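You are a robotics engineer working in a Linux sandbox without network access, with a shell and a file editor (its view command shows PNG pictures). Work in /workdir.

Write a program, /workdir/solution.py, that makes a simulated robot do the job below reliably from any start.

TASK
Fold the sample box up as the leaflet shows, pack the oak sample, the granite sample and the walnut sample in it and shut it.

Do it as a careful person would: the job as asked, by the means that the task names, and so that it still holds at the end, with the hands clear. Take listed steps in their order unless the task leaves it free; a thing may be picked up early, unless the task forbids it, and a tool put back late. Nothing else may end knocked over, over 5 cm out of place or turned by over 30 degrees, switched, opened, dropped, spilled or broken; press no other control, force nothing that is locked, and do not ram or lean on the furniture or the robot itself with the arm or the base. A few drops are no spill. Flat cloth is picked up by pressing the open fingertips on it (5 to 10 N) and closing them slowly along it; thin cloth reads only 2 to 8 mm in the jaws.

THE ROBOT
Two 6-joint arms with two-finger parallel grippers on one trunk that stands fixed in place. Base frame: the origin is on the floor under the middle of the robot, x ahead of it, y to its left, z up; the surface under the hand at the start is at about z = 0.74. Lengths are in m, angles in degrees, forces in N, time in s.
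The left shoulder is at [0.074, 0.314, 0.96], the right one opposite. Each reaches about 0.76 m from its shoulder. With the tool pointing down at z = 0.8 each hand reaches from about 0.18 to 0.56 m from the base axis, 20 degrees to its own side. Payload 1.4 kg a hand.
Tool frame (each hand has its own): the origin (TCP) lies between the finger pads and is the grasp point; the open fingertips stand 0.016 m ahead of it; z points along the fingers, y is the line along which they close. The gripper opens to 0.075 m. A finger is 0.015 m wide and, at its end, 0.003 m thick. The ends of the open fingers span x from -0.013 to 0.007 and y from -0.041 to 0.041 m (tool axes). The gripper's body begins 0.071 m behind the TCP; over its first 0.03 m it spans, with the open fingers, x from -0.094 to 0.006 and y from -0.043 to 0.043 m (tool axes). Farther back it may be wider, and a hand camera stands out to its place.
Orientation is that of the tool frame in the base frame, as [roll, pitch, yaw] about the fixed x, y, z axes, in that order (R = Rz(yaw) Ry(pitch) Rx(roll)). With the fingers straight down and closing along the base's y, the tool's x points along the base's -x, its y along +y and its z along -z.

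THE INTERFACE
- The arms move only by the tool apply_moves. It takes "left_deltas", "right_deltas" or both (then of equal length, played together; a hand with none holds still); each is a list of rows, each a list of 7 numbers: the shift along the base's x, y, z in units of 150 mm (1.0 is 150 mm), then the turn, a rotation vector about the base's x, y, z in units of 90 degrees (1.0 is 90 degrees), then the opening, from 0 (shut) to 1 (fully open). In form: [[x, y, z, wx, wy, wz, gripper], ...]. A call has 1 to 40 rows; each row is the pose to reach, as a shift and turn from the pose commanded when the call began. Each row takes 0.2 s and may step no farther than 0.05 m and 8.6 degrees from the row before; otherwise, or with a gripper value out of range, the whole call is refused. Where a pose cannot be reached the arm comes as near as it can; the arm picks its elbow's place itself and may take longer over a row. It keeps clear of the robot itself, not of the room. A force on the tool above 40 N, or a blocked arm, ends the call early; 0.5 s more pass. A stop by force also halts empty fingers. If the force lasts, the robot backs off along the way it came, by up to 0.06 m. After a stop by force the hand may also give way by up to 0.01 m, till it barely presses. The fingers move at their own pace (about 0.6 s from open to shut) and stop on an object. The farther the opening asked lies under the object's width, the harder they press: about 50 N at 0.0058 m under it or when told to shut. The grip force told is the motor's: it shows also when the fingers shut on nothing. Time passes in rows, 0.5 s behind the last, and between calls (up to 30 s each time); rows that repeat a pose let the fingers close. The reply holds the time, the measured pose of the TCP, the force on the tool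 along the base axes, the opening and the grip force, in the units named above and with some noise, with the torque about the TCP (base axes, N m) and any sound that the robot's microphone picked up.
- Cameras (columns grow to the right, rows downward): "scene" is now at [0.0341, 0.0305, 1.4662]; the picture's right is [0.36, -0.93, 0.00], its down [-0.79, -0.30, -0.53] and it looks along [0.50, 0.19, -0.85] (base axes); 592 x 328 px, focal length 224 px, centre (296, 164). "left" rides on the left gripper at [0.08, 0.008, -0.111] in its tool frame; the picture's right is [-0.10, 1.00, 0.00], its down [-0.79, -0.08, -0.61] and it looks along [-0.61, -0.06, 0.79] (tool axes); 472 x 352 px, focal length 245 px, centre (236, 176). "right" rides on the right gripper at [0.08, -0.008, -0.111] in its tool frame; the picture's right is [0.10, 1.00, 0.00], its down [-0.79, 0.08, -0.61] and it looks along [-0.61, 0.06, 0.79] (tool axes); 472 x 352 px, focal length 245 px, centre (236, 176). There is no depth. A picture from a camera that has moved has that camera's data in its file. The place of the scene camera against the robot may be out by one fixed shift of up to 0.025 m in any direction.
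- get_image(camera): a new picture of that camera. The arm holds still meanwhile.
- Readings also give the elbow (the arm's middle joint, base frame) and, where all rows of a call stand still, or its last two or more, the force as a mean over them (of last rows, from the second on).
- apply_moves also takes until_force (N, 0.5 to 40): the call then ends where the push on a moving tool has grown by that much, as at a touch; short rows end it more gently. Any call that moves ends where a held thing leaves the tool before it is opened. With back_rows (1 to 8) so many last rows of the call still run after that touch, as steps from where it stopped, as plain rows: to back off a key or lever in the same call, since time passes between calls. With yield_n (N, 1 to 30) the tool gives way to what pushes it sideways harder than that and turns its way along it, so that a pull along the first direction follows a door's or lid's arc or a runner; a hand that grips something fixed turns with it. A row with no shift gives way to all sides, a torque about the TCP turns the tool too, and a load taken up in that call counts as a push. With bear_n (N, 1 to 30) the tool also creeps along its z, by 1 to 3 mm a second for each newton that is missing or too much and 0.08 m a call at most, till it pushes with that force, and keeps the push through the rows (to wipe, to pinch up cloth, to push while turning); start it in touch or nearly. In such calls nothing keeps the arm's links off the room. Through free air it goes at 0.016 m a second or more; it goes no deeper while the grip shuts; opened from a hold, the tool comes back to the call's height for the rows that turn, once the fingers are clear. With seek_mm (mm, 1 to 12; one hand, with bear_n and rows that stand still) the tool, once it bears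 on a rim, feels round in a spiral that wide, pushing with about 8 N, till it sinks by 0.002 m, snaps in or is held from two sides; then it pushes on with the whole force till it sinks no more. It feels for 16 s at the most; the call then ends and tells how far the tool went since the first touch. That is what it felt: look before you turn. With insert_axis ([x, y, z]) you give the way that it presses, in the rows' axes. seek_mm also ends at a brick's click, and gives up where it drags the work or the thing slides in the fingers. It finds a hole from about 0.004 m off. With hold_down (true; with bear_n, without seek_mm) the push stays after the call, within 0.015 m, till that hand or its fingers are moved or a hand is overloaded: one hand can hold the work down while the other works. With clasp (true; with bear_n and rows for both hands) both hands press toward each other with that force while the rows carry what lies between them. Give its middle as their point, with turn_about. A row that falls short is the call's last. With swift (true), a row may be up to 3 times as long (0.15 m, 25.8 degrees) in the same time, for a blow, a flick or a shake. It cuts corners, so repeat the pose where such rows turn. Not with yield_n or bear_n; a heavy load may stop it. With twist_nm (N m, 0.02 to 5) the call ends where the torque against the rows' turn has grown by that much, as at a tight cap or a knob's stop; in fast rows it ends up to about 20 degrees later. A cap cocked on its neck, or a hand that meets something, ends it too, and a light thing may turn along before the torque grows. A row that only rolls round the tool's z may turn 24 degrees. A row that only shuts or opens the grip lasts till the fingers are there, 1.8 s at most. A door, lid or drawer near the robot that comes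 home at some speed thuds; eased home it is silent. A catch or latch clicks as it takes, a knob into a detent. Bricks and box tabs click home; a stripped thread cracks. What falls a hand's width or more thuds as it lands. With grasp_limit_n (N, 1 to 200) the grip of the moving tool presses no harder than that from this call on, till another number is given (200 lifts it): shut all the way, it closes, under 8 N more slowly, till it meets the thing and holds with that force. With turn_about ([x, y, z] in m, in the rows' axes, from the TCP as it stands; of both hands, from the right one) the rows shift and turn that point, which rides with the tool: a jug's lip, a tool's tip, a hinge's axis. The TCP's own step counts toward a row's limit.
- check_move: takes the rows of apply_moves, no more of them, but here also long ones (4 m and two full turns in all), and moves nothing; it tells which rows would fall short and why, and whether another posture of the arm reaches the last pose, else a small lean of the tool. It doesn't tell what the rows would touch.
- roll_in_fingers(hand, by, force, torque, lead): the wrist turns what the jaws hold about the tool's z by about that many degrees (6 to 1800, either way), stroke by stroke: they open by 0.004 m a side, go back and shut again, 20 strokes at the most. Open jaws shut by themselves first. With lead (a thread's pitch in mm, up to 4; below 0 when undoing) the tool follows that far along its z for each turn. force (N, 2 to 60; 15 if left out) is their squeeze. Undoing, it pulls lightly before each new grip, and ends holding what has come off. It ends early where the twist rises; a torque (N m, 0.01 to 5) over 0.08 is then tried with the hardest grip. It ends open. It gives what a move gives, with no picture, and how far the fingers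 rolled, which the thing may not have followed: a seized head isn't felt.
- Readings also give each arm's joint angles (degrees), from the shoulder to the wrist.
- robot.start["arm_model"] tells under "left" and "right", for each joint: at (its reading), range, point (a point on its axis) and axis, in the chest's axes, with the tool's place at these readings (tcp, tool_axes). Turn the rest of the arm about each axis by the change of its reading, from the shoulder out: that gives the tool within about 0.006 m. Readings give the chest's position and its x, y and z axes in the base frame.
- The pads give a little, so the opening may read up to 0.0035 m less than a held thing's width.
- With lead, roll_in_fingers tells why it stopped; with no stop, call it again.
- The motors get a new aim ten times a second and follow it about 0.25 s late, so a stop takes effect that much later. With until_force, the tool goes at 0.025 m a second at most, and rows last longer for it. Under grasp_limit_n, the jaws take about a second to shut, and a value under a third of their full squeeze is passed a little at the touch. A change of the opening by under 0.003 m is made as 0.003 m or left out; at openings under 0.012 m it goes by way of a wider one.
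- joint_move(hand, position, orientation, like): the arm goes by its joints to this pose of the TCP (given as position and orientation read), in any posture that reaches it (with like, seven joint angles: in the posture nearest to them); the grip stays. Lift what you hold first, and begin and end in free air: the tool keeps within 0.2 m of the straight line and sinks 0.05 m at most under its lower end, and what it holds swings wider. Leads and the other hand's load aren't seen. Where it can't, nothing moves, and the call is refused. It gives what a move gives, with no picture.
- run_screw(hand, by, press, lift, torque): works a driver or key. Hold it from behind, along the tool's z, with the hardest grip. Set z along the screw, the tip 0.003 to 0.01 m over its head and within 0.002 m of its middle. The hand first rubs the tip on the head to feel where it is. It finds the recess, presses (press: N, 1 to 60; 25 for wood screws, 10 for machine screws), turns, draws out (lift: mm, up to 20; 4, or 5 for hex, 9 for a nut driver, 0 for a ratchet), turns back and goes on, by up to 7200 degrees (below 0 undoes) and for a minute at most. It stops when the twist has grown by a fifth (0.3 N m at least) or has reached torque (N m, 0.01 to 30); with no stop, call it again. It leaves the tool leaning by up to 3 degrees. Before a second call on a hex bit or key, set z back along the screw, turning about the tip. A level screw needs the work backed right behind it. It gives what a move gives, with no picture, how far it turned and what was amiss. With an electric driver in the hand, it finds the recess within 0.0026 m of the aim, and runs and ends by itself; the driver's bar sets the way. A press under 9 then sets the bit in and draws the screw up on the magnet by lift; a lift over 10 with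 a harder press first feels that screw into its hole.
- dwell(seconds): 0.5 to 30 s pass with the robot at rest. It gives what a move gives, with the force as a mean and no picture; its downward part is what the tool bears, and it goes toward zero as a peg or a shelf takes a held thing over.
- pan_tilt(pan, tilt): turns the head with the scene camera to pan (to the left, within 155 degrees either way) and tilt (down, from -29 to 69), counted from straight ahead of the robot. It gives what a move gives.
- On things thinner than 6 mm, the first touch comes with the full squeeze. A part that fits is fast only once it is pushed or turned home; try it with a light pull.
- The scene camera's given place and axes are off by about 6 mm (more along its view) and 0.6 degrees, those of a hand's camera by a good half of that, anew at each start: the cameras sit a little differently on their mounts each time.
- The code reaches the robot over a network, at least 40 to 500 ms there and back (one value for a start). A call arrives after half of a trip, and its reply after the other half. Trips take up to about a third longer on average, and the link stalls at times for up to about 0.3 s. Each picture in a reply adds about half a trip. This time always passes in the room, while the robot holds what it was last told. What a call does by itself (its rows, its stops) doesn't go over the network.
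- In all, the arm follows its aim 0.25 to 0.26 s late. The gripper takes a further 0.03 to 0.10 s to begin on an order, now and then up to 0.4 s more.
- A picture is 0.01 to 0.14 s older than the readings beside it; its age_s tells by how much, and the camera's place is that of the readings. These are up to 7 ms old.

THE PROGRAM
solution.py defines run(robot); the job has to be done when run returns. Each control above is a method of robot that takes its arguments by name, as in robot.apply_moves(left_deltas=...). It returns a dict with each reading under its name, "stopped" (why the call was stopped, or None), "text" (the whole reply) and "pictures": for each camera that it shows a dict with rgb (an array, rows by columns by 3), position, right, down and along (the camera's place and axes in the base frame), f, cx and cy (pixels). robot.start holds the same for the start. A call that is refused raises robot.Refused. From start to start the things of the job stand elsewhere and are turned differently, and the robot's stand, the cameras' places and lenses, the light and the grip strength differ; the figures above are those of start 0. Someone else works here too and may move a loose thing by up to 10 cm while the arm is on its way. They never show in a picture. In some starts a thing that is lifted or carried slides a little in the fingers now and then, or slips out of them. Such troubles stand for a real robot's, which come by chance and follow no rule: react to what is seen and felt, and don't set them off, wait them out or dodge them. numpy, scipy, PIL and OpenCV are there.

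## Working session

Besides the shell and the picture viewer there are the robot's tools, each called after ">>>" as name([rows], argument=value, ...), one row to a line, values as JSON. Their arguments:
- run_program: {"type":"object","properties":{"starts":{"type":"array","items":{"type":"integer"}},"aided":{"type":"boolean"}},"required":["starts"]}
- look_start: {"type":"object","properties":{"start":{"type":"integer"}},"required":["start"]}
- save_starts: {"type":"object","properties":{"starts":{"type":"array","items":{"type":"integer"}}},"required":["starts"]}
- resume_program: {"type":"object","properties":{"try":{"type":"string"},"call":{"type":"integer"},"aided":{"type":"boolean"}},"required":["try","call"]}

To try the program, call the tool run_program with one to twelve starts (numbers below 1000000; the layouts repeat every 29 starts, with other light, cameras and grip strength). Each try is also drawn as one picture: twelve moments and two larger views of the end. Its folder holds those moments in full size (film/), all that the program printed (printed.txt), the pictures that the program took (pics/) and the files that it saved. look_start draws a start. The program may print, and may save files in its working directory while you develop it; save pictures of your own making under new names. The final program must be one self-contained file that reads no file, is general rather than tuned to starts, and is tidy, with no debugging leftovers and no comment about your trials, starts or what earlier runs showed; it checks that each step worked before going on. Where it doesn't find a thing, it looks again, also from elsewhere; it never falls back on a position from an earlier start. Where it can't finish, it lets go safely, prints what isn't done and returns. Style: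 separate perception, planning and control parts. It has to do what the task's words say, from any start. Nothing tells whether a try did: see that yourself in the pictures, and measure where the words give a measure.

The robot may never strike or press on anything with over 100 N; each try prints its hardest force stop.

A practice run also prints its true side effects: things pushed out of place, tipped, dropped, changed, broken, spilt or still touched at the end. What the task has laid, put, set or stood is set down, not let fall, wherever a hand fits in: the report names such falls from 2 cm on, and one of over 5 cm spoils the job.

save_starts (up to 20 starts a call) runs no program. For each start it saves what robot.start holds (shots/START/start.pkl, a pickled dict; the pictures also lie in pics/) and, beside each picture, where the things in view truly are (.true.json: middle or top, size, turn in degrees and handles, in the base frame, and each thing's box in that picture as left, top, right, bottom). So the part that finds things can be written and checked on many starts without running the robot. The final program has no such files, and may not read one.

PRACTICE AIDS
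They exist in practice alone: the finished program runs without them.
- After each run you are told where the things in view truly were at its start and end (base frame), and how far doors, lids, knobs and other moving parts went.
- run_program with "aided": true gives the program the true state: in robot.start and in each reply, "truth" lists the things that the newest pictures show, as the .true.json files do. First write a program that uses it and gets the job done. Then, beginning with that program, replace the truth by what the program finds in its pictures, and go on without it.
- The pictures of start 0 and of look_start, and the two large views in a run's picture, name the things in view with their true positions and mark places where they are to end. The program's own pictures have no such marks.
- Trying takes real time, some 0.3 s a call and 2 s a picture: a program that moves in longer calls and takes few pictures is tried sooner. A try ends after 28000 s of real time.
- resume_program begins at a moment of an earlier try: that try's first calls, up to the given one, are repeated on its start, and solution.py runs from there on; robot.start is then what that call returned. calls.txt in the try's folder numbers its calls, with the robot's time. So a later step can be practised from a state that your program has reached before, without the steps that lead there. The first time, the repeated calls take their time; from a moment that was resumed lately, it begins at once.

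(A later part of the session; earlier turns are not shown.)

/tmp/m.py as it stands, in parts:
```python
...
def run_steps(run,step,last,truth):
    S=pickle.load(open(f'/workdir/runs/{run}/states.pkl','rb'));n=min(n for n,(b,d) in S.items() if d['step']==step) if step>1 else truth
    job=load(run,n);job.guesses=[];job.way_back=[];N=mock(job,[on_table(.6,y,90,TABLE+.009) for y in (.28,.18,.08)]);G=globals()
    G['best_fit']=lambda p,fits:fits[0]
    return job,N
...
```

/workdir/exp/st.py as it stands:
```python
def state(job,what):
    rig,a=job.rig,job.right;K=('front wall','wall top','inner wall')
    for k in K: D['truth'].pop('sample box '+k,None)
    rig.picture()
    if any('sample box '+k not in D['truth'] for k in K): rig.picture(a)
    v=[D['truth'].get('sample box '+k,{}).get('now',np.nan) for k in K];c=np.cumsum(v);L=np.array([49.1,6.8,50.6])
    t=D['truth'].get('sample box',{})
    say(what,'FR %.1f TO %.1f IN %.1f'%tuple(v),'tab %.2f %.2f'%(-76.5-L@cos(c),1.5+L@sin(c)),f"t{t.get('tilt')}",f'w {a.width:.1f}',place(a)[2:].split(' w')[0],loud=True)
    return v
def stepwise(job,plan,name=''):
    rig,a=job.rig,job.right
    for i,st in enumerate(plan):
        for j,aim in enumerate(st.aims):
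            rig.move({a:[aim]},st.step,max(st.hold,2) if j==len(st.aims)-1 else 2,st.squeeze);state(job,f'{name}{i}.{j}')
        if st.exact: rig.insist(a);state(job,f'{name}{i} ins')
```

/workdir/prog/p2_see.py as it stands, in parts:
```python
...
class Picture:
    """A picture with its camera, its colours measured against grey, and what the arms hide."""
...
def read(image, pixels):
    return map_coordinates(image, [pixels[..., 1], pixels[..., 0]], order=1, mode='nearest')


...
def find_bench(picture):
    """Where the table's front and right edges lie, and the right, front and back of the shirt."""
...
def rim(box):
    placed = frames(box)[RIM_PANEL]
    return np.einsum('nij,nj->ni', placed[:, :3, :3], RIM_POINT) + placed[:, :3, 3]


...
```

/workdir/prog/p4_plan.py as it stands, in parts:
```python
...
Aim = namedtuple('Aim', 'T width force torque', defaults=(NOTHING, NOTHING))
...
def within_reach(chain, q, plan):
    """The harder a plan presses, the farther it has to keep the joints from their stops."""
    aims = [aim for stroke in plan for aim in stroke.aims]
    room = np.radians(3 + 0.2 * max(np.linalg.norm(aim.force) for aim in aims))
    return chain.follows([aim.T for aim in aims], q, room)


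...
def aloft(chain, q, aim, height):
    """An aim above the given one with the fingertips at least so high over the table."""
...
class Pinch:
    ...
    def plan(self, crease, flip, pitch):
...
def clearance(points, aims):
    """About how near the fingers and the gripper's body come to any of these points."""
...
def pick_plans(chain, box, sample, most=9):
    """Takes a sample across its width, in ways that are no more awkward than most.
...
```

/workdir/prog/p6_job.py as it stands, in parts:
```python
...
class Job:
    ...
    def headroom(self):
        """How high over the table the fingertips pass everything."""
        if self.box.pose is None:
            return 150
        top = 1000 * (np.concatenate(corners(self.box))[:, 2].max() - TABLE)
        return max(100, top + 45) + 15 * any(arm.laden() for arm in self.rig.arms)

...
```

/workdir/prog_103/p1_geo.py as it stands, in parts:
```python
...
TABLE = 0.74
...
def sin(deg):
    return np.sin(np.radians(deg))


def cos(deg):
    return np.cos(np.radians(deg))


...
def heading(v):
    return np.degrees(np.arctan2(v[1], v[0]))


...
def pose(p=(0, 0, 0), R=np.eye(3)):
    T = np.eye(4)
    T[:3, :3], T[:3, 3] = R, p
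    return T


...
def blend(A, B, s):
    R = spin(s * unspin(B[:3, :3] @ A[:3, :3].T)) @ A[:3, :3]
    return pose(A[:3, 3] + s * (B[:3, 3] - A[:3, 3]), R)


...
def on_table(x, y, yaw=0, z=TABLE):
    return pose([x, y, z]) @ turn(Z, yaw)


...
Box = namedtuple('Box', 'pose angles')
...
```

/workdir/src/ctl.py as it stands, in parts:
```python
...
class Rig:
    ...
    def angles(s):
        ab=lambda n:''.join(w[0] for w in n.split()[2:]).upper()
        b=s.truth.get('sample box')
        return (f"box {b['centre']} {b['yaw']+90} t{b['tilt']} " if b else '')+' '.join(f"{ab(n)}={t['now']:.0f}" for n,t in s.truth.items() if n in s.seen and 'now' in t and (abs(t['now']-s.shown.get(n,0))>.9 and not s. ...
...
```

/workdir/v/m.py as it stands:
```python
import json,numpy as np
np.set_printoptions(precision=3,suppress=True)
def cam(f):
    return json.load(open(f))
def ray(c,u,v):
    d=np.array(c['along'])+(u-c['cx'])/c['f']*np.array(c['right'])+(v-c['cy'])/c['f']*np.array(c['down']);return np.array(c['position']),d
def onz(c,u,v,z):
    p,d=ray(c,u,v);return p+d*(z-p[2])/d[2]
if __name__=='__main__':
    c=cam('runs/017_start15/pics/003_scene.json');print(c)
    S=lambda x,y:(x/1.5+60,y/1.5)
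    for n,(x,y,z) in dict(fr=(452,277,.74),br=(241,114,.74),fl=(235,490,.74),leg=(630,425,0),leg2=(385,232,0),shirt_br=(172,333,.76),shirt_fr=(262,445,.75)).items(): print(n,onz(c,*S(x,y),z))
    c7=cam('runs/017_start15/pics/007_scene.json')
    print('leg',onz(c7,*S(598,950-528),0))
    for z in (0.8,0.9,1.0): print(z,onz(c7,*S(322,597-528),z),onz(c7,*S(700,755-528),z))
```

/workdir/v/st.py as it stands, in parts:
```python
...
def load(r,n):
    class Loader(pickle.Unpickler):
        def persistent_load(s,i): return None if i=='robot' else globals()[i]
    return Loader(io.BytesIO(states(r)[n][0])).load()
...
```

```bash
cd /workdir; cat /tmp/m.py; echo ------; cat /tmp/m2.py; echo -----; cat v/mock.py | head -80; echo -----; grep -n "def rim" -A16 prog/p2_see.py; grep -n "BULK" -B1 -A5 prog/p1_geo.py prog/p2_see.py | head -60; sed -n 308,380p prog/p4_plan.py
```

```text
src=open('/workdir/v/mock.py').read().split("if __name__")[0].replace("Fit(box,0,0,200+box.angles['lid'],.9)","Fit(box,[],0,200,.9)")
exec(src)
QUIET[0]=1
def run_steps(run,step,last,truth):
    S=pickle.load(open(f'/workdir/runs/{run}/states.pkl','rb'));n=min(n for n,(b,d) in S.items() if d['step']==step) if step>1 else truth
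    job=load(run,n);job.guesses=[];job.way_back=[];N=mock(job,[on_table(.6,y,90,TABLE+.009) for y in (.28,.18,.08)]);G=globals()
    G['best_fit']=lambda p,fits:fits[0]
    return job,N
job,N=run_steps('100_start123',1,2,122);job.tug(under_shirt(job.box,job.bench));print('tug',N);job.withdraw()
job,N=run_steps('100_start116',1,2,91);job.tug(under_shirt(job.box,job.bench));print('tug',N)
job,N=run_steps('100_start147',4,6,0);job.rig.sounds='click';job.roll_front_wall();job.lock_front_wall();print('front',N,job.guesses)
job.box=bent(job.box,{'front':15,'top':47,'inner':58});job.roll_front_wall();print('low front',N);job.guesses=[]
job.left.adrift=True;job.left.regain_track=lambda:None;job.hold_lid();job.work(seat_plans)
try: job.fold_ears('back ear')
except Trouble as e: print(e)
job,N=run_steps('100_start147',10,14,0)
for name,step in job.steps()[10:13]: step();print(name)
s=job.box.pose@shift(-35,57,3);job.packed.pop();print(job.fetch('wood',s,True))
------
exec(open('/tmp/m.py').read().split("job,N=run_steps")[0])
for r,n in (('100_start123',122),('100_start116',91)):
    job,N=run_steps(r,1,2,n);point=under_shirt(job.box,job.bench);print(r,point*1000,np.array(job.bench)*1000)
    old=job.rig.move
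    def mv(paths,*a,**k):
        old(paths,*a,**k)
        for arm in paths: print('  ',arm.name,np.round(arm.last.aim.T[:3,3]*1000),np.round(arm.last.aim.T[:3,2],2)*10,np.round(arm.last.aim.force),'give',round(apart(arm.last.command,arm.nominal.forward(arm.last.q)[0])[0]),arm.last.aim.width)
        job.right.load=np.array([0,20,0,0,0,0.]);job.left.load=-job.right.load
    job.rig.move=mv
    job.tug(pinch_point(job.bench,point,60),1000*(point[1]-job.bench.shirt))
-----
"""kinematic mock: runs job code offline against a robot that does what it is told; perception is stubbed"""
exec(open('/workdir/v/st.py').read())
import time
class Mock:
    class Refused(Exception): pass
def mock(job,samples):
    rig=job.rig;N=[0,0]
    def call(control,**k):
        N[0]+=1
        return dict(text='',stopped=None)
    rig.call=call
    def play(rows,hold=1,squeeze=200):
        N[1]+=max(map(len,rows.values()))+hold+2.5
        for arm,own in rows.items():
            arm.last=own[-1];arm.q=own[-1].q;arm.T,arm.J,arm.joints=arm.chain.forward(arm.q);arm.width=own[-1].aim.width or (50 if tip_height(own[-1].aim)<40 or arm.width==50 else 0)
            low=min(tip_height(r.aim) for r in own);bad=[i for i,r in enumerate(own) if fouls(job.box,r.aim.T,5)]
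            if bad and not QUIET[0]: print('   foul',arm.name,bad,len(own),own[bad[0]].aim.T[:3,3]*1000)
    rig.play=play
    class P: free=None;cover=lambda *a:None
    rig.picture=lambda arm=None:P()
    G=globals()
    G['find_sample']=lambda p,kind,point,o:Sample(samples[len(job.packed)],.6)
    G['match_sample']=lambda p,kind,near,*a,**k:Sample(near,.6)
    G['refit_box']=lambda p,box,*a,**k:Fit(box,0,0,200,.9)
    G['track_box']=lambda p,box,*a,**k:Fit(box,0,0,200+box.angles['lid'],.9)
    return N
QUIET=[0]
if __name__=='__main__':
    for y,S in ((-.16,[(.626,.289,88),(.622,.183,88),(.619,.077,88)]),(-.203,[(.679,.131,90),(.68,.025,90),(.68,-.081,90)]),(-.254,[(.529,.084,90),(.528,-.022,90),(.527,-.128,90)]),(-.16,[(.612,.017,108),(.579,.117,108),(.546,.218,108)]),(-.16,[(.595,.387,85),(.586,.281,85),(.577,.175,85)])):
        job=load('100_start147',min(n for n,(b,d) in pickle.load(open('runs/100_start147/states.pkl','rb')).items() if d['step']==10));job.guesses=[];job.packed=[];job.box=Box(on_table(.355,y,90),job.box.angles);N=mock(job,[on_table(*s,TABLE+.009) for s in S]);t0=time.time();QUIET[0]=0
        for name,step in job.steps()[10:]:
            QUIET[0]=name[0]=='s';step();print(name,N[1]*.2,job.packed[-1][:3,3]*1000)
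        print(time.time()-t0)
-----
148:def rim(box):
149-    placed = frames(box)[RIM_PANEL]
150-    return np.einsum('nij,nj->ni', placed[:, :3, :3], RIM_POINT) + placed[:, :3, 3]
151-
152-
153-def depths(placed, rays):
154-    """How far along each ray each panel lies; infinite where the ray misses it."""
155-    out = np.full((len(placed), len(rays)), np.inf)
156-    for i, T in enumerate(placed):
157-        origin, ways = -T[:3, 3] @ T[:3, :3], rays @ T[:3, :3]
158-        t = (CARD / 2000 - origin[2]) / np.where(np.abs(ways[:, 2]) < 1e-9, 1e-9, ways[:, 2])
159-        hit = (origin + t[:, None] * ways)[:, None] - OUTLINES[i]
160-        side = np.roll(OUTLINES[i], -1, 0) - OUTLINES[i]
161-        inside = (hit[..., 0] * side[:, 1] >= hit[..., 1] * side[:, 0]).all(1) & (t > 0)
162-        out[i, inside] = t[inside]
163-    return out
164-
prog/p1_geo.py-191-# Outer corners of the camera and of the gripper's body, in the tool frame.
prog/p1_geo.py:192:BULK = np.array([(x, s * y, z) for s in (1, -1) for x, y, z in
prog/p1_geo.py-193-                 ((97, 29, -98), (111, 29, -116), (12, 55, -71), (-94, 55, -71))]) / 1000
prog/p1_geo.py-194-# The room that a sample in the jaws may take up.
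prog/p1_geo.py-195-LOAD = np.array(list(itertools.product((-42, 52), (-25, 25), (-25, 40)))) / 1000
prog/p1_geo.py-196-
prog/p1_geo.py-197-
    for first, most, last in sorted(twists, key=lambda t: 2 * t[0] + t[1] + 2 * t[2]):
        start, tipped = twisted(box, -first, (-10, -101.5, 0)), box.angles.get('floor', 0)
        there = [tipping(a, (first + most) * a / top) for a in np.linspace(tipped, top, 24)]
        back = [tipping((0.44 + 0.56 * s) * top, first + last + s * (most - last), s)
                for s in np.linspace(1, 0, 13)]
        yield [*take_strokes(tray_grip(start, tipped), 40), Stroke(there, hold=12),
               Stroke(back, hold=2), *leave_strokes(back[-1].T @ shift(z=TIP))]


def drag_plans(box, goal):
    """Takes the tipped tray by its far side wall and drags the box to a pose, the lid down."""
    for twist in (0, 3, 5):
        first, last = (tray_grip(place, box.angles['floor'])
                       for place in (box, twisted(Box(goal, {}), twist, BACK_CREASE)))
        yield [*take_strokes(first, 40), Stroke([tips(last)], 12, 2), *leave_strokes(last)]


def carry_plans(box, goal):
    """Takes the tray by its far side wall, levels it and sets it down at a pose."""
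    tipped, there = box.angles.get('floor', 0), Box(goal, {})
    for twist in (0, 5, 10, 15, 20):
        start = twisted(box, -twist, (-10, -101.5, 0))
        lower = [tips(tray_grip(start, a)) for a in np.linspace(tipped, min(tipped, 10), 6)]
        over = tips(up(tray_grip(there, min(tipped, 6)), 10))
        yield [*take_strokes(tray_grip(start, tipped), 40), Stroke(lower),
               Stroke([lifted(lower[-1], 6), over, tips(tray_grip(there, 0), force=-2 * Z)], 15, 2),
               *leave_strokes(tray_grip(there, 0))]


# --- the ears and the front wall ---

SEAT = 12


def ear_plans(chain, box, name, top):
    """One finger sweeps the ear inward and pinches it against its side wall.

    At first the finger slides toward the crease, so that its push does not turn the box.
    """
    end, s = 1 if name[0] == 'back ear' else -1, name[1]
    start, wall = box.angles.get(name, 0), frame(box, ('side', s))
    crease = wall @ from_axes(np.array([end * 73.2, s * 127, 1.5]) / 1000,
                              [-end * X, np.cross(-s * Y, -end * X), -s * Y])
    finger = np.sign(crease[:3, 1] @ wall[:3, 2])

    def at(angle, tilt, clear=7, share=1):
        radius = ramp(angle, [0, 70, 110], [52, 38, 42])
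        along = -radius * cos(angle) - 1.5 * sin(angle)
        inward = radius * sin(angle) - 1.5 * cos(angle) - ramp(angle, [60, 95], [6, 0])
        across = cos(angle) * ramp(clear, [0, 3], [angle < 90, 1])
        drag = ramp(angle - start, [0, 20, 70, 100], [0, 1.2, 1, 0])
        force = share * 0.026 * max(angle - start + 10, 0) * (
            sin(angle) * crease[:3, 0] + across * wall[:3, 2])
        force += share * drag * (cos(angle) * crease[:3, 0] - sin(angle) * wall[:3, 2])
        T = crease @ shift(along - ramp(angle, [0, 70], [0, 7]), finger * inward)
        return tips(tilted(chain, T, tilt), max(inward + 1.5 + clear, 4), force, finger=finger)

    for tilt in (0, 4, -4, 8, -8, 12, -12, 16, 20):
        first, last = at(start - 14, tilt, share=0), at(80, tilt, 8, 0)
        back = zip(np.linspace(top - 10, 95, 6), np.linspace(0.8, 0, 6))
        sweep = [at(a, tilt, ramp(a, [110, 140], [7, 0])) for a in np.linspace(start, top, 22)]
        yield [Stroke([lifted(first, 50), first]), Stroke(sweep, hold=4),
               Stroke([*(at(a, tilt, -1.5, share) for a, share in back), last, lifted(last, 50)])]


def front_grip(box, u, z, lean=0, pitch=22):
    """The jaws across the front wall, with the camera toward the robot."""
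    return box.pose @ shift(u, 0, z) @ attitude(-90, lean, ramp(lean, [-30, 0, 20], [2, 8, pitch]))


def front_point(angles, name, radius, depth=0):
    """The place (u, z) on a panel of the front so far from its crease and under its outer face."""
    face = frame(Box(np.eye(4), dict(zip(('front', 'top', 'inner'), angles))), name)
```

```bash
cd /workdir; cat prog/p5_ctl.py; sed -n 60,152p prog/p2_see.py
```

```text
# ---------------------------------------------------------------------------------------------
# Control
# ---------------------------------------------------------------------------------------------

STIFFNESS = np.array([80, 80, 80, 11, 11, 10])
FRICTION_LAG = np.radians([0.3, 0.7, 0.5, 0.4, 0.55, 0.45])
MOST_GIVE = 105
Row = namedtuple('Row', 'command aim q way')


class Halted(Trouble):
    """A move has ended early."""


def bridge(command, row, step=48):
    """The rows that lead from a command to a row, none of them too long."""
    count = int(np.ceil(max(1, *np.divide(apart(row.command, command), (step, 8.4)))))
    return [row._replace(command=blend(command, row.command, (k + 1) / count))
            for k in range(count)]


class Arm:
    """Turns aims into commands that allow for the arm's offsets, softness and friction."""

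    def __init__(self, name, start):
        self.name = name
        chest = from_axes(start['chest position'], start['chest axes'])
        self.nominal = self.chain = Chain(start['arm_model'][name], chest)
        self.mount, self.bias, self.squeeze, self.adrift = None, np.zeros(6), HARDEST, False
        self.read(start)
        self.last = Row(self.told, Aim(self.T, self.width), self.q, np.zeros(6))

    def read(self, reply):
        def reading(name):
            return np.array(reply[f'{self.name}_{name}'])

        R = Rotation.from_euler('xyz', reading('orientation'), degrees=True).as_matrix()
        self.told = pose(reading('position'), R)
        self.load = np.r_[reading('ft_force'), reading('wrist_torque')]
        self.width = 1000 * float(reading('gripper_width'))
        self.q = self.nominal.solve(self.told, np.radians(reading('joint angles'))[JOINTS])[0]
        self.T, self.J, self.joints = self.chain.forward(self.q)

    def laden(self):
        """Whether the jaws are shut on something as wide as a sample."""
        return bool(self.last.aim.width == 0 and abs(self.width - SAMPLE_SIZE[1]) < 6)

    def held_up(self):
        """How far the tool has stayed above its aim."""
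        return 1000 * (self.T - self.last.aim.T)[2, 3]

    def correct(self, offsets):
        self.chain, self.mount = self.nominal.corrected(offsets), nudge(offsets[12:])
        self.T, self.J, self.joints = self.chain.forward(self.q)
        aim = self.last.aim._replace(T=self.chain.forward(self.last.q)[0])
        self.last = self.last._replace(aim=aim)

    def lose_track(self, stopped):
        """Starts anew from the readings, after a move that has not gone as commanded."""
        sprung = self.nominal.forward(self.q - self.J.T @ self.load / STIFFNESS)[0]
        self.last = Row(self.told if stopped else sprung, Aim(self.T, self.last.aim.width), self.q,
                        self.last.way)
        self.adrift = True

    def regain_track(self):
        """At rest in free air, tells the true command from how far the tool is off its aim."""
        wanted, command = self.nominal.forward(self.last.q)[0], self.last.command
        R = self.told[:3, :3] @ wanted[:3, :3].T @ command[:3, :3]
        command = pose(command[:3, 3] + self.told[:3, 3] - wanted[:3, 3], R)
        self.last, self.adrift = self.last._replace(command=command), False

    def bend(self, aim, q):
        """How far the joints give under an aim's load."""
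        return self.chain.forward(q)[1].T @ np.r_[aim.force, aim.torque] / STIFFNESS

    def bearable(self, aims):
        """Eases the loads of a stroke that would end with its command far beyond the tool."""
        q = self.chain.solve(aims[-1].T, self.last.q)[0]
        give = apart(self.chain.forward(q + self.bend(aims[-1], q))[0], aims[-1].T)[0]
        return [loaded(aim, MOST_GIVE / max(give, MOST_GIVE)) for aim in aims]

    def rows_to(self, before, aim, q):
        way = np.clip(before.way + 3 * (q - before.q) / FRICTION_LAG, -1, 1)
        joints = q + self.bias + way * FRICTION_LAG + self.bend(aim, q)
        command = self.nominal.forward(np.clip(joints, *(self.chain.range + [0.005, -0.005]).T))[0]
        return bridge(before.command, Row(command, aim, q, way))

    def straight_rows(self, aims, step, after=None):
        rows = [after or self.last]
        for aim in aims:
            start = rows[-1].aim
            sizes = (*apart(aim.T, start.T), np.linalg.norm(aim.force - start.force))
            limits = step, min(7, 0.4 * step + 2), 6
            count = int(np.ceil(max(1, *np.divide(sizes, limits)) - 1e-6))
            for s in np.arange(1, count + 1) / count:
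                between = Aim(blend(start.T, aim.T, s),
                              *(a + s * (b - a) for a, b in zip(start[1:], aim[1:])))
                q, reached = self.chain.solve(between.T, rows[-1].q)
                if not reached:
                    raise Halted(f'the {self.name} hand cannot follow its path')
                rows += self.rows_to(rows[-1], between, q)
        return rows[1:]

    def swing_rows(self, aim, after):
        goal, reached = self.chain.search(aim.T, after.q)
        if not reached:
            raise Halted(f'the {self.name} hand cannot get there')
        way = [self.chain.forward(q)[0] for q in np.linspace(after.q, goal, 9)]
        pace = np.max([np.divide(apart(A, B), (44, 7.6)) for A, B in zip(way, way[1:])])
        count, rows = int(8 * pace) + 1, [after]
        for s in np.arange(1, count + 1) / count:
            q = after.q + s * (goal - after.q)
            width = ramp(s, [0.2, 0.8], [after.aim.width, aim.width])
            rows += self.rows_to(rows[-1], Aim(self.chain.forward(q)[0], width), q)
        return rows[1:]

    def route_rows(self, aim, height):
        """The way to an aim on which the fingertips pass everything so high over the table."""
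        self.bias = np.zeros(6)
        rows = self.straight_rows([aloft(self.chain, self.last.q, self.last.aim, height)], 40)
        rows += self.swing_rows(aloft(self.chain, rows[-1].q, aim, height), rows[-1])
        return rows + self.straight_rows([aim], 15, rows[-1])

    def trim(self):
        """At rest in free air, learns how far the arm is still off its aim."""
        self.bias = self.bias + self.last.q - self.q

    def deltas(self, rows):
        sent, turned, out = self.last.command, np.zeros(3), []
        for row in rows:
            short = unspin(row.command[:3, :3] @ sent[:3, :3].T)
            long = short - 2 * np.pi * unit(short + 1e-9)
            turned = min((short, long), key=lambda way: np.linalg.norm(way - turned))
            out.append(np.r_[(row.command - sent)[:3, 3] / 0.15, turned / (np.pi / 2),
                             np.clip(row.aim.width / OPEN, 0, 1)].tolist())
        return out


class Rig:
    """The robot's two arms, its cameras and its microphone."""

    def __init__(self, robot):
        self.robot = robot
        self.arms = self.left, self.right = Arm('left', robot.start), Arm('right', robot.start)
        self.greys, self.head_error, self.sounds = {}, None, ''

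    def call(self, control, **arguments):
        try:
            reply = getattr(self.robot, control)(**arguments)
        except self.robot.Refused as refusal:
            raise Halted(str(refusal)) from None
        if 'left_position' in reply:
            for arm in self.arms:
                arm.read(reply)
        self.sounds += ''.join(line for line in reply['text'].splitlines() if 'heard' in line)
        return reply

    def picture(self, arm=None):
        """A picture from the camera on an arm, or from the one on the head."""
        camera = arm.name if arm else 'scene'
        picture = Picture(self.call('get_image', camera=camera)['pictures'][camera],
                          self.greys.get(camera))
        self.greys[camera] = picture.grey
        if arm:
            picture.q, picture.mount = arm.q, inverse(arm.told) @ picture.T
            picture.T = arm.T @ picture.mount @ (np.eye(4) if arm.mount is None else arm.mount)
        elif self.head_error is None:
            picture.spread = np.array([15] * 3 + [0.5] * 3)
        else:
            picture.correct(self.head_error)
        for other in self.arms:
            hulls = hand_hulls(other.T, other.width) + [apply(other.T, LOAD)] * other.laden()
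            for hull in hulls + ([] if other is arm else link_hulls(other.T, other.joints)):
                picture.cover(picture.free, hull, 0, 8 if other.mount is None else 3)
        return picture

    def play(self, rows, hold=1, squeeze=HARDEST):
        """Plays rows for one arm or both, and holds the last one."""
        count = max(map(len, rows.values())) + hold
        rows = {arm: own + own[-1:] * (count - len(own)) for arm, own in rows.items()}
        for first in range(0, count, 40):
            part = {arm: own[first:first + 40] for arm, own in rows.items()}
            arguments = {f'{arm.name}_deltas': arm.deltas(own) for arm, own in part.items()}
            if any(arm.squeeze != squeeze for arm in part):
                arguments['grasp_limit_n'] = squeeze
            reply = self.call('apply_moves', **arguments)
            for arm, own in part.items():
                arm.last, arm.squeeze = own[-1], squeeze
            if reply['stopped']:
                return self.recover(reply, {arm: own[first:] for arm, own in rows.items()}, squeeze)
            for arm in part:
                if f'{arm.name} hand out of reach' in reply['text']:
                    arm.lose_track(False)
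                    raise Halted('a hand has fallen short')

    def recover(self, reply, rows, squeeze):
        """A stop slackens both arms. The idle one takes up its hold again, and the other goes on
        if all that has happened is that its half-open jaws have lost touch with a flap."""
        number = int((re.findall(r'in row (\d+)', reply['text']) or [40])[0])
        rows = {arm: own[min(number, len(own)) - 1:] for arm, own in rows.items()}
        holds = {arm: bridge(arm.told, arm.last, 12) for arm in self.arms if arm not in rows}
        half_open = any(own[0].aim.width for own in rows.values())
        goes_on = half_open and 'left the tool' in reply['stopped']
        for arm in self.arms:
            arm.last = (rows[arm][0] if arm in rows else arm.last)._replace(command=arm.told)
            if arm in rows and not goes_on:
                arm.lose_track(True)
        if holds:
            self.play(holds)
        if not goes_on:
            raise Halted(reply['stopped'])
        self.play({arm: bridge(arm.last.command, own[0]) + own[1:] for arm, own in rows.items()},
                  0, squeeze)

    def move(self, paths, step=25, hold=1, squeeze=HARDEST):
        rows = {arm: arm.straight_rows(arm.bearable(aims), step) for arm, aims in paths.items()}
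        self.play(rows, hold, squeeze)

    def clear(self, arm, plan, height):
        """Whether the robot finds that a plan keeps clear of its body and its other arm."""
        rows = arm.route_rows(plan[0].aims[0], height)
        some = list(np.linspace(0, len(rows) - 1, 8))
        for stroke in plan:
            rows += arm.straight_rows([loaded(aim, 1.25) for aim in stroke.aims], 40, rows[-1])
            some.append(len(rows) - 1)
        some += list(np.linspace(some[7], some[-1], 40 - len(some)))
        deltas = arm.deltas([rows[i] for i in sorted(set(map(round, some)))])
        return 'fall short' not in self.call('check_move', **{f'{arm.name}_deltas': deltas})['text']

    def choose(self, arm, plans, height=0):
        """The first plan that the arm can get to and carry out."""
        for plan in plans:
            if within_reach(arm.chain, arm.last.q, plan) and self.clear(arm, plan, height):
                return plan
        raise Trouble(f'the {arm.name} hand cannot get there')

    def perform(self, arm, plan):
        for stroke in plan:
            if stroke.aims:
                self.move({arm: stroke.aims}, stroke.step, stroke.hold, stroke.squeeze)
            if stroke.exact:
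                self.insist(arm)
            if stroke.firm and arm.held_up() < -12:
                raise Halted('what the hand presses on gives way')

    def perform_together(self, plans):
        for strokes in zip(*plans.values()):
            paths = {arm: stroke.aims for arm, stroke in zip(plans, strokes) if stroke.aims}
            self.move(paths, 10, 2)

    def insist(self, arm):
        """Pushes and presses harder till the tool is at its aim, or deeper."""
        for tries in (3, 2, 1, 0):
            aim = arm.last.aim
            miss = np.minimum(1000 * (aim.T - arm.T)[:3, 3], [np.inf, np.inf, 0])
            force = aim.force + [0.4, 0.4, 1.2] * miss
            if not tries or np.linalg.norm(miss) < 3.5 or np.linalg.norm(force) > 28:
                break
            self.move({arm: [aim._replace(force=force)]}, hold=2, squeeze=arm.squeeze)
        if np.linalg.norm(miss) > 12:
            raise Halted('the hand is held up')

    def travel(self, arm, aim, height=0):
        self.play({arm: arm.route_rows(aim, height)}, 1 + 2 * arm.adrift)
        if arm.adrift:
            arm.regain_track()
            self.move({arm: [aim]})

    def park(self, arm, height):
        if apart(arm.last.aim.T, PARK[arm.name])[0] > 20:
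            self.travel(arm, Aim(PARK[arm.name], arm.last.aim.width), height)

    def back_off(self, arm):
        """Opens the jaws a little and draws the hand out upward."""
        T, width = arm.last.aim.T, min(arm.width + 20, OPEN)
        self.move({arm: [Aim(T, width)]}, hold=3)
        ways = (Aim(tilted(arm.chain, up(T, 55), deg), width) for deg in (0, 8, -8, 16, 24))
        self.perform(arm, self.choose(arm, ([Stroke([way], 12)] for way in ways)))


        """An image of this size resampled on a grid in a plane; 0 outside the view."""
        R, origin = (inverse(self.T) @ plane)[:3, :2], apply(inverse(self.T), plane[:3, 3])
        points = origin + xs[:, None, None] * R[:, 0] + ys[:, None] * R[:, 1]
        at = self.pixels(points).clip(-9e3, 9e3).astype('f4')
        return cv2.remap(image.astype('f4'), at[..., 0], at[..., 1], cv2.INTER_LINEAR)


def read(image, pixels):
    return map_coordinates(image, [pixels[..., 1], pixels[..., 0]], order=1, mode='nearest')


def span(middle, half, step):
    return middle + step * np.arange(-round(half / step), round(half / step) + 1)


# --- the bench ---

Bench = namedtuple('Bench', 'front right shirt shirt_front shirt_back')


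def find_bench(picture):
    """Where the table's front and right edges lie, and the right, front and back of the shirt."""
    step = 0.004
    xs, ys = span(0.45, 0.4, step), span(-0.15, 0.65, step)
    orange = picture.overhead(picture.orange, xs, ys, up(on_table(0, 0), 15)) > 0.5
    count, labels, stats, _ = cv2.connectedComponentsWithStats(orange.astype('u1'))
    if count < 2 or stats[1:, 4].max() * step ** 2 < 0.02:
        return None
    rows, columns = np.nonzero(labels == 1 + stats[1:, 4].argmax())
    shirt = ys[int(np.percentile(columns, 1))]
    near, far = np.percentile(rows, [1, 99]).astype(int)
    light, warm, free = (picture.overhead(image, xs, ys)
                         for image in (picture.light, picture.warm, picture.free))
    bare = (free > 0.99) & (warm < 0.2)

    def first_edge(axis, start, rows):
        """The first line of the grid below start along which bare table meets the dark."""
        def beside(image, by):
            return np.roll(image, -by, axis)[rows]

        known = beside(bare, 2) & (beside(free, -2) > 0.99)
        dark = (known & (beside(light, 2) - beside(light, -2) > 0.15)).sum(1 - axis)
        lines = np.nonzero((dark * step > 0.12) & (dark > 0.4 * known.sum(1 - axis)))[0]
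        lines = lines[(lines < start) & (lines > 3)]
        return int(np.median(lines[lines > lines.max() - 5])) if len(lines) else None

    front = first_edge(0, near + 3, slice(None))
    right = first_edge(1, np.searchsorted(ys, shirt - 0.3), slice(near, None))
    if front is None or right is None:
        return None
    return Bench(xs[front], ys[right], shirt, xs[near], xs[far])


def under_shirt(box, bench):
    """The point of the blank's rim that lies deepest under the shirt's edge, or None."""
    points = rim(box)
    x, y, z = points.T
    under = (x > bench.shirt_front) & (x < bench.shirt_back) & (y > bench.shirt)
    under &= z < TABLE + 0.01
    return points[under][y[under].argmax()] if under.any() else None


# --- the box ---

def make_rim():
    """Points along the panels' edges: place, direction, panel and whether on its own crease."""
    def on_crease(ends, panel):
        return np.abs(np.cross(ends - panel.about, panel.axis)).max() < 0.2

    rows = []
    for i, (name, panel) in enumerate(PANELS.items()):
        points = OUTLINES[i] * 1000
        for ends in np.stack([points, np.roll(points, -1, 0)], 1):
            if not any(on_crease(ends, p) for p in PANELS.values() if p.parent == name):
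                way = ends[1] - ends[0]
                count = int(np.linalg.norm(way) // 5)
                rows += [[*(ends[0] + way * (k + 0.5) / count) / 1000, *unit(way), i,
                          on_crease(ends, panel)] for k in range(count)]
    rows = np.array(rows)
    return rows[:, :3] * [1, 1, 0], rows[:, 3:6], rows[:, 6].astype(int), rows[:, 7] > 0


RIM_POINT, RIM_WAY, RIM_PANEL, RIM_CREASE = make_rim()
ALL_PANELS = np.ones(len(NAMES), bool)
Edges = namedtuple('Edges', 'pixel normal point panel bare')
Fit = namedtuple('Fit', 'box cameras doubt found share')


def rim(box):
    placed = frames(box)[RIM_PANEL]
    return np.einsum('nij,nj->ni', placed[:, :3, :3], RIM_POINT) + placed[:, :3, 3]
```

```bash
cd /workdir; cat prog/p1_geo.py | sed -n 150,294p; ls runs/103_start208 runs/103_start208/pics | head -150 | tr '\n' ' '; cat v/st.py
```

```text
def lineage(name):
    return [] if name is None else [name] + lineage(PANELS[name].parent)


PANELS = make_panels()
NAMES = list(PANELS)
MOVES_WITH = np.array([[hinge in lineage(name) for hinge in NAMES] for name in NAMES])
OUTLINES = [np.c_[p.outline, [CARD / 2] * len(p.outline)] / 1000 for p in PANELS.values()]


def bent(box, angles):
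    return Box(box.pose, {**box.angles, **angles})


def frames(box):
    """For each panel, the pose that takes its points from the flat blank to where they are."""
    out = {None: box.pose}
    for name, p in PANELS.items():
        out[name] = out[p.parent] @ turn(p.axis, box.angles.get(name, 0), p.about)
    return np.array([out[name] for name in NAMES])


def frame(box, name):
    return frames(box)[NAMES.index(name)]


def corners(box):
    return [apply(T, outline) for T, outline in zip(frames(box), OUTLINES)]


# A sample's frame lies under its middle, with x along its length.
Sample = namedtuple('Sample', 'pose score')
MATERIAL = {'oak': 'wood', 'granite': 'stone', 'walnut': 'wood'}
SAMPLE_SIZE = np.array([75, 50, 19])
SAMPLE_CORNERS = SAMPLE_SIZE / 1000 * list(itertools.product((-0.5, 0.5), (-0.5, 0.5), (0, 1)))
BOARD = 9

DOWN = pose(R=np.diag([-1., 1, -1]))
TIP = 16
OPEN = 75
FINGER_ENDS = np.array([[5.4, 39.2, TIP], [5.4, -39.2, TIP]]) / 1000
# Outer corners of the camera and of the gripper's body, in the tool frame.
BULK = np.array([(x, s * y, z) for s in (1, -1) for x, y, z in
                 ((97, 29, -98), (111, 29, -116), (12, 55, -71), (-94, 55, -71))]) / 1000
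# The room that a sample in the jaws may take up.
LOAD = np.array(list(itertools.product((-42, 52), (-25, 25), (-25, 40)))) / 1000


def hand_hulls(T, width):
    """Convex pieces that cover the fingers and the gripper's body."""
    slices = [(TIP, -5, 3), (0, -20, 6), (-52, -66, 22), (-72, -84, 22)]
    parts = [[(x, s * (width / 2 + y), z) for z, back, thick in piece for x in (7, back)
              for y in (0, thick)] for s in (1, -1) for piece in (slices[:2], slices[1:])]
    parts.append(list(itertools.product((-94, 12), (-62, 62), (-69, -100))))
    return [apply(T, np.array(part) / 1000) for part in parts]


def link_hulls(T, joints):
    """Convex pieces that cover the links and the hand's camera."""
    cube = np.array(list(itertools.product((-0.04, 0.04), repeat=3)))
    ends = [*joints[1:5], apply(T, [-0.044, 0, -0.1]), apply(T, [0.07, 0, -0.13])]
    return [np.r_[a + cube, b + cube] for a, b in zip(ends, ends[1:])]


JOINTS = [0, 1, 3, 4, 5, 6]


class Chain:
    """Kinematics of one arm, in the base frame; joint angles are in radians."""

    def __init__(self, model, chest):
        self.at = np.radians(model['at'])[JOINTS]
        self.range = np.radians(model['range'])[JOINTS]
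        self.point = apply(chest, np.array(model['point'])[JOINTS])
        self.axis = np.array([chest[:3, :3] @ unit(a) for a in np.array(model['axis'])[JOINTS]])
        self.tool = chest @ from_axes(model['tcp'], model['tool_axes'])

    def corrected(self, x):
        """The same arm with offsets x[:6] in its joints and x[6:12] in its stand."""
        stand = pose(self.point[0]) @ nudge(x[6:12]) @ pose(-self.point[0])
        chain = copy.copy(self)
        chain.at = self.at - np.radians(x[:6])
        chain.point = apply(stand, self.point)
        chain.axis = self.axis @ stand[:3, :3].T
        chain.tool = stand @ self.tool
        return chain

    def forward(self, q):
        """The tool's pose, its Jacobian and the places of the joints."""
        R, t, points, axes = np.eye(3), np.zeros(3), np.empty((6, 3)), np.empty((6, 3))
        for i in range(6):
            points[i], axes[i] = R @ self.point[i] + t, R @ self.axis[i]
            Ri = spin(self.axis[i] * (q[i] - self.at[i]))
            t, R = t + R @ (self.point[i] - Ri @ self.point[i]), R @ Ri
        T = pose(t, R) @ self.tool
        return T, np.r_[np.cross(axes, T[:3, 3] - points).T, axes.T], points

    def solve(self, T, q, room=0.0):
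        """Joint angles near q for a pose, so far from their stops, and whether they reach it."""
        weight, limits = np.array([1, 1, 1, 0.2, 0.2, 0.2]), self.range + [room, -room]
        for _ in range(40):
            q = np.clip(q, *limits.T)
            now, J, _ = self.forward(q)
            miss = weight * np.r_[T[:3, 3] - now[:3, 3], unspin(T[:3, :3] @ now[:3, :3].T)]
            if np.linalg.norm(miss) < 1e-4:
                break
            J = weight[:, None] * J
            step = np.linalg.solve(J.T @ J + 1e-4 * np.eye(6), J.T @ miss)
            q = q + step * 0.35 / max(np.abs(step).max(), 0.35)
        return np.clip(q, *limits.T), np.linalg.norm(miss) < 0.002

    def search(self, T, q, room=0.0):
        """As solve, but also from other postures."""
        facing = heading(T[:3, 3] - 0.2 * T[:3, 2] - self.point[0])
        postures = ([20, 80, 70, 90, 0], [50, 60, 10, 90, 0], [20, 100, 40, 50, -60],
                    [20, 100, 40, 130, 60])
        for seed in [q] + [np.radians([facing, *rest]) for rest in postures]:
            q, reached = self.solve(T, seed, room)
            if reached:
                break
        return q, reached

    def bearing(self, T):
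        return heading(T[:3, 3] - self.point[0])

    def inward(self, T):
        """The level direction from a pose to the shoulder."""
        return unit((self.point[0] - T[:3, 3]) * [1, 1, 0])

    def spans(self, T):
        """A quick test of whether the wrist is near enough to the shoulder."""
        wrist = apply(T, [-0.044, 0, -0.24]) - self.point[0]
        return np.hypot(np.hypot(*wrist[:2]) - 0.02, wrist[2] - 0.041) < 0.506

    def follows(self, poses, q, room=0.05):
        """Whether the arm can go through these poses without changing its posture."""
        if not all(self.spans(T) for T in poses):
            return False
        q, reached = self.search(poses[0], q, room)
        for T in poses[1:]:
            if reached:
                q, reached = self.solve(T, q, room)
        return reached


runs/103_start208: calls.txt film film.png pics printed.txt solution.py  runs/103_start208/pics: 000_left.json 000_left.png 000_right.json 000_right.png 000_scene.json 000_scene.png 005_scene.json 005_scene.png 007_right.json 007_right.png 010_right.json 010_right.png 012_right.json 012_right.png 015_right.json 015_right.png 017_right.json 017_right.png 020_right.json 020_right.png 022_right.json 022_right.png 025_right.json 025_right.png 027_right.json 027_right.png 030_right.json 030_right.png 034_scene.json 034_scene.png 037_right.json 037_right.png 045_right.json 045_right.png 049_right.json 049_right.png 053_right.json 053_right.png 067_right.json 067_right.png 071_right.json 071_right.png 074_right.json 074_right.png 082_right.json 082_right.png 086_right.json 086_right.png 089_right.json 089_right.png 097_right.json 097_right.png 101_right.json 101_right.png 104_right.json 104_right.png 112_right.json 112_right.png 115_right.json 115_right.png 118_right.json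 118_right.png 126_right.json 126_right.png 129_right.json 129_right.png 133_right.json 133_right.png 142_right.json 142_right.png 145_right.json 145_right.png 149_right.json 149_right.png 157_right.json 157_right.png 160_right.json 160_right.png 164_right.json 164_right.png 171_right.json 171_right.png 174_right.json 174_right.png 177_right.json 177_right.png 184_right.json 184_right.png 188_right.json 188_right.png 191_right.json 191_right.png 198_right.json 198_right.png 201_right.json 201_right.png 204_right.json 204_right.png 211_right.json 211_right.png 214_right.json 214_right.png 217_right.json 217_right.png 224_right.json 224_right.png 227_right.json 227_right.png 231_right.json 231_right.png 237_right.json 237_right.png 241_right.json 241_right.png 244_right.json 244_right.png 256_right.json 256_right.png 259_right.json 259_right.png 262_right.json 262_right.png 269_right.json 269_right.png 272_right.json 272_right.png 275_right.json 275_right.png 282_right.json 282_right.png 285_right.json 285_right.png 288_right.json 288_right.png 295_right.json 295_right.png 298_right.json 298_right.png 301_right.json 301_right.png 308_right.json """load a checkpointed job offline"""
import pickle,glob,io,sys
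for f in sorted(glob.glob('/workdir/prog/p*.py')): exec(open(f).read())
np.set_printoptions(precision=1,suppress=True,linewidth=170)
def states(r): return pickle.load(open(glob.glob(f'/workdir/runs/{r}*/states.pkl')[0],'rb'))
def load(r,n):
    class Loader(pickle.Unpickler):
        def persistent_load(s,i): return None if i=='robot' else globals()[i]
    return Loader(io.BytesIO(states(r)[n][0])).load()
Bench.__new__.__defaults__=(0.3,0.5)

def film(r):
    d=glob.glob(f'/workdir/runs/{r}*/film.pkl')[0][:-8];F=pickle.load(open(d+'film.pkl','rb'))
    fs=sorted(glob.glob(d+'pics/*.png'),key=lambda f:int(f.split('/')[-1].split('_')[0]))
    class Lazy(dict):
        def __missing__(s,k): return cv2.imread(s['file'])[...,::-1].copy()
    for f,name in zip(F,fs[-len(F):]): f['raw']=Lazy(f['raw'],file=name)
    return F
```

```bash
cd /workdir; cat > /tmp/c2.py <<'EOF'
exec(open('/tmp/m.py').read().split("job,N=run_steps")[0])
import json,sys
job,N=run_steps('100_start147',10,14,0);print({k:round(v) for k,v in job.box.angles.items()})
A=job.box.angles
def gap(arm,box,plan):
    hover=plan[0].aims[0];over=aloft(arm.chain,arm.last.q,hover,job.headroom())
    way=[Aim(blend(over.T,hover.T,s),hover.width) for s in np.linspace(0,1,6)]
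    return clearance(rim(box),way),clearance(rim(box),[a for st in plan for a in st.aims])
for n in (5,11,28,21):
    T={}
    for f in glob.glob(f'/workdir/shots/{n}/**/*.true.json',recursive=True):
        for t in json.load(open(f))['things']: T[t['name']]=t
    sh=[t for k,t in T.items() if 'shirt' in k];g=T['granite sample'];a=(g['yaw']+180)%180+90
    d=np.array([cos(a),sin(a)]);d*=np.sign(d[1])
    sy=sh[0]['centre'][1]-0.157 if sh else (-0.134 if n==5 else -0.086 if g['centre'][1]<.09 else -.03)
    box=Box(on_table(0.35,min(sy-.12,-.16),90),A);job.box=box
    print(n,'box',box.pose[:2,3]*1000,'headroom',job.headroom(),'rim max',rim(box).max(0)*1000, 'highest',rim(box)[rim(box)[:,2].argmax()]*1000)
    for k in (1,0,-1):
        s=on_table(*(np.array(g['centre'][:2])+.106*k*d),a,TABLE+.009);job.packed=[]
        print('  sample',s[:2,3]*1000,round(a))
        for arm in (job.right,job.left):
            c=0;out=''
            for p in pick_plans(arm.chain,box,s):
                if within_reach(arm.chain,arm.last.q,p):
                    T=p[2].aims[-1].T;g1,g2=gap(arm,box,p)
                    out+=f' [{np.degrees(np.arccos(-T[2,2])):.0f}° y{heading(-T[:,0]):.0f} {g1:.0f}/{g2:.0f}]';c+=1
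                    if c>9:break
            print('    ',arm.name[0],out)
EOF
python3 /tmp/c2.py
```

```text
{'floor': 0, 'front': 86, 'top': 93, 'inner': 91, 'back': 37, 'lid': 0, 'tuck': 61, ('side', 1): 87, ('front ear', 1): 86, ('back ear', 1): 85, ('wing', 1): 90, ('side', -1): 91, ('front ear', -1): 83, ('back ear', -1): 88, ('wing', -1): 92}
5 box [ 350. -254.] headroom 203.74315905036417 rim max [453.  -22.7 899. ] highest [273.1 -28.7 899. ]
  sample [529.8  84. ] 269
     r  [40° y81 21/10] [34° y74 41/15] [34° y84 32/6] [34° y92 16/12] [40° y81 13/7] [40° y93 13/8] [34° y74 33/8] [34° y84 24/4] [40° y74 27/0] [40° y85 18/0]
     l  [20° y-91 88/57] [27° y-91 84/81] [10° y-91 73/32] [20° y-83 79/43] [27° y-83 75/63] [20° y-91 96/68] [34° y-91 83/116] [10° y-83 57/33] [27° y-91 92/96] [10° y-91 84/43]
  sample [528. -22.] 269
     r  [27° y89 7/7] [20° y81 1/1] [27° y81 -2/-2] [20° y89 8/8] [34° y89 7/7] [27° y89 8/8] [20° y81 -0/-0] [21° y91 1/1] [34° y81 -3/-3] [27° y81 -1/-1]
     l  [27° y-91 20/17] [27° y-83 18/18] [34° y-91 22/18] [27° y-91 21/17] [20° y-83 18/18] [21° y-93 13/7] [34° y-83 19/18] [27° y-83 20/19] [27° y-94 16/7] [20° y-76 15/16]
  sample [ 526.2 -128. ] 269
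     r  [20° y89 19/17] [27° y89 22/18] [10° y89 15/15] [20° y81 18/17] [27° y81 18/17] [20° y89 20/18] [34° y89 23/16] [10° y81 14/16] [27° y89 23/18] [10° y89 17/17]
     l  [40° y-83 -3/-3] [40° y-95 1/1] [34° y-86 -7/-7] [40° y-76 -6/-7] [40° y-87 -8/-8] [34° y-79 -4/-13] [40° y-95 2/2] [40° y-76 -8/-8] [40° y-87 -7/-7] [34° y-79 -8/-12]
11 box [ 350. -204.] headroom 203.74315905036417 rim max [453.   27.3 899. ] highest [273.1  21.3 899. ]
  sample [537.7 147.9] 268
     r  [45° y66 7/-13] [45° y66 7/-13] [40° y77 22/-5] [40° y70 17/-15] [45° y71 5/-22] [41° y88 20/-5] [41° y81 36/3] [45° y71 5/-22] [41° y81 28/-4] [45° y58 14/-22]
     l  [20° y-92 98/76] [27° y-92 95/105] [10° y-92 88/48] [20° y-84 89/58] [27° y-84 82/79] [20° y-92 105/86] [34° y-92 92/127] [10° y-84 70/43] [27° y-92 102/121] [10° y-92 99/58]
  sample [534.  42.] 268
     r  [34° y80 2/2] [34° y88 12/12] [40° y88 9/9] [27° y83 1/1] [34° y80 2/2] [34° y91 4/4] [27° y91 5/5] [40° y80 -1/-1] [34° y73 0/0] [40° y88 11/11]
     l  [20° y-92 24/22] [27° y-92 26/23] [20° y-84 23/23] [27° y-84 25/25] [20° y-92 30/23] [34° y-92 31/26] [27° y-92 31/24] [10° y-92 21/21] [20° y-84 26/26] [21° y-94 19/11]
  sample [530.3 -63.9] 268
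     r  [20° y88 21/21] [27° y88 23/21] [20° y80 19/18] [27° y80 19/18] [20° y88 23/21] [34° y88 26/22] [27° y88 26/22] [10° y88 18/18] [20° y80 21/19] [21° y90 16/11]
     l  [34° y-84 2/2] [27° y-95 7/7] [34° y-92 13/14] [40° y-92 12/12] [27° y-87 -2/-2] [34° y-84 3/3] [34° y-95 7/7] [27° y-95 8/8] [40° y-84 1/1] [34° y-77 -3/-3]
28 box [ 350. -160.] headroom 203.74315905036417 rim max [453.   71.3 899. ] highest [273.1  65.3 899. ]
  sample [526.2 248. ] 91
     r 
     l  [20° y-89 136/132] [27° y-89 131/171] [10° y-89 140/101] [20° y-81 121/108] [27° y-81 119/141] [20° y-89 143/146] [34° y-89 125/165] [10° y-81 116/81] [27° y-89 136/180] [10° y-89 151/111]
  sample [528. 142.] 91
     r  [40° y80 -4/-14] [40° y87 1/-5] [45° y69 -4/-22] [40° y73 -8/-24] [45° y69 -4/-22] [41° y91 -3/-14] [40° y80 -2/-15] [40° y73 -8/-24] [45° y74 -8/-30] [41° y91 -2/-15]
     l  [20° y-89 53/27] [27° y-89 55/33] [10° y-89 27/19] [20° y-81 39/30] [27° y-81 48/37] [20° y-89 64/28] [34° y-89 53/57] [10° y-81 31/29] [27° y-89 62/45] [10° y-89 37/19]
  sample [529.8  36. ] 91
     r  [34° y83 8/8] [27° y94 10/9] [34° y91 17/19] [40° y91 19/19] [27° y76 4/4] [27° y86 4/4] [34° y83 10/10] [34° y94 11/9] [27° y94 11/9] [40° y83 7/7]
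     l  [20° y-89 15/15] [27° y-89 16/16] [20° y-81 7/7] [27° y-81 7/7] [20° y-89 16/16] [34° y-89 16/16] [27° y-89 17/17] [10° y-89 14/14] [20° y-81 10/10] [21° y-91 9/9]
21 box [ 350. -204.] headroom 203.74315905036417 rim max [453.   27.3 899. ] highest [273.1  21.3 899. ]
  sample [530.2 194. ] 91
     r  [46° y71 41/5]
     l  [20° y-89 131/119] [27° y-89 124/161] [10° y-89 132/90] [20° y-81 115/100] [27° y-81 113/129] [20° y-89 138/132] [34° y-89 120/158] [10° y-81 109/72] [27° y-89 132/173] [10° y-89 142/101]
  sample [532.  88.] 91
     r  [40° y83 10/8] [34° y86 6/0] [40° y83 4/4] [40° y95 6/6] [34° y86 8/-0] [40° y76 4/-4] [40° y87 6/-2] [34° y79 2/-3] [40° y95 4/4] [40° y76 5/-3]
     l  [20° y-89 43/25] [27° y-89 50/34] [10° y-89 29/23] [20° y-81 38/32] [27° y-81 44/34] [20° y-89 55/30] [34° y-89 47/44] [10° y-81 33/31] [27° y-89 56/36] [10° y-89 29/23]
  sample [533.8 -18. ] 91
     r  [27° y91 19/20] [27° y83 13/13] [34° y91 22/22] [27° y91 19/21] [20° y83 14/16] [21° y93 12/12] [34° y83 12/12] [27° y83 15/15] [27° y94 14/13] [20° y76 9/9]
     l  [27° y-89 19/19] [27° y-81 10/10] [34° y-89 19/19] [27° y-89 20/20] [20° y-81 12/12] [21° y-91 13/13] [34° y-81 9/9] [27° y-81 12/12] [27° y-92 14/13] [20° y-74 6/6]
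```

```bash
cd /workdir; cat > /tmp/b.py <<'EOF'
exec(open('/workdir/v/st.py').read())
import json
for n in range(29):
    T={}
    for f in glob.glob(f'/workdir/shots/{n}/**/*.true.json',recursive=True):
        for t in json.load(open(f))['things']: T[t['name']]=t
    if n==0: print({k:(v.get('centre'),v.get('size'),v.get('yaw')) for k,v in T.items()})
    sh=[t for k,t in T.items() if 'shirt' in k];g=T['granite sample']
    S=pickle.load(open(f'/workdir/shots/{n}/start.pkl','rb'))
    try:
        p=Picture(S['pictures']['scene'],None);b=find_bench(p)
    except Exception as e: b=repr(e)
    print(n,'granite',np.array(g['centre'][:2])*1000,round(g['yaw']),'shirt',[(np.array(t['centre'][:2])*1000,np.array(t['size'][:2])*1000,round(t['yaw'])) for t in sh],None if b is None else b if isinstance(b,str) else np.array(b)*1000)
EOF
python3 /tmp/b.py; grep -h -i "bench\|front" runs/100_start*/printed.txt | grep -i bench | head -20
```

```text
{'sample box': ([0.408, -0.082, 0.742], [0.203, 0.153, 0.003], -97.0), 'oak sample': ([0.595, 0.387, 0.76], [0.05, 0.075, 0.019], 175.0), 'sample box inside': (None, [0.176, 0.116], -97.0), 'granite sample': ([0.586, 0.281, 0.76], [0.05, 0.075, 0.019], 175.0), 'walnut sample': ([0.577, 0.175, 0.759], [0.05, 0.075, 0.019], 175.0), 'sample box wall top': ([0.28, -0.066, 0.742], None, None), 'sample box inner wall': ([0.252, -0.062, 0.743], None, None), 'sample box front wall': ([0.307, -0.069, 0.742], None, None), 'sample box left front ear': ([0.322, 0.056, 0.744], None, None), 'sample box right front ear': ([0.29, -0.194, 0.742], None, None), 'sample box left side': ([0.424, 0.043, 0.743], None, None), 'sample box right side': ([0.391, -0.207, 0.742], None, None), 'sample box back wall': ([0.508, -0.095, 0.742], None, None), 'sample box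 left back ear': ([0.524, 0.03, 0.743], None, None), 'orange work t-shirt': ([0.387, 0.223, 0.751], None, None), 'sample box right back ear': ([0.491, -0.22, 0.742], None, None)}Traceback (most recent call last):
  File "/tmp/b.py", line 13, in <module>
    print(n,'granite',np.array(g['centre'][:2])*1000,round(g['yaw']),'shirt',[(np.array(t['centre'][:2])*1000,np.array(t['size'][:2])*1000,round(t['yaw'])) for t in sh],None if b is None else b if isinstance(b,str) else np.array(b)*1000)
                                                                                                                       ~^^^^^^^^
KeyError: 'size'
```

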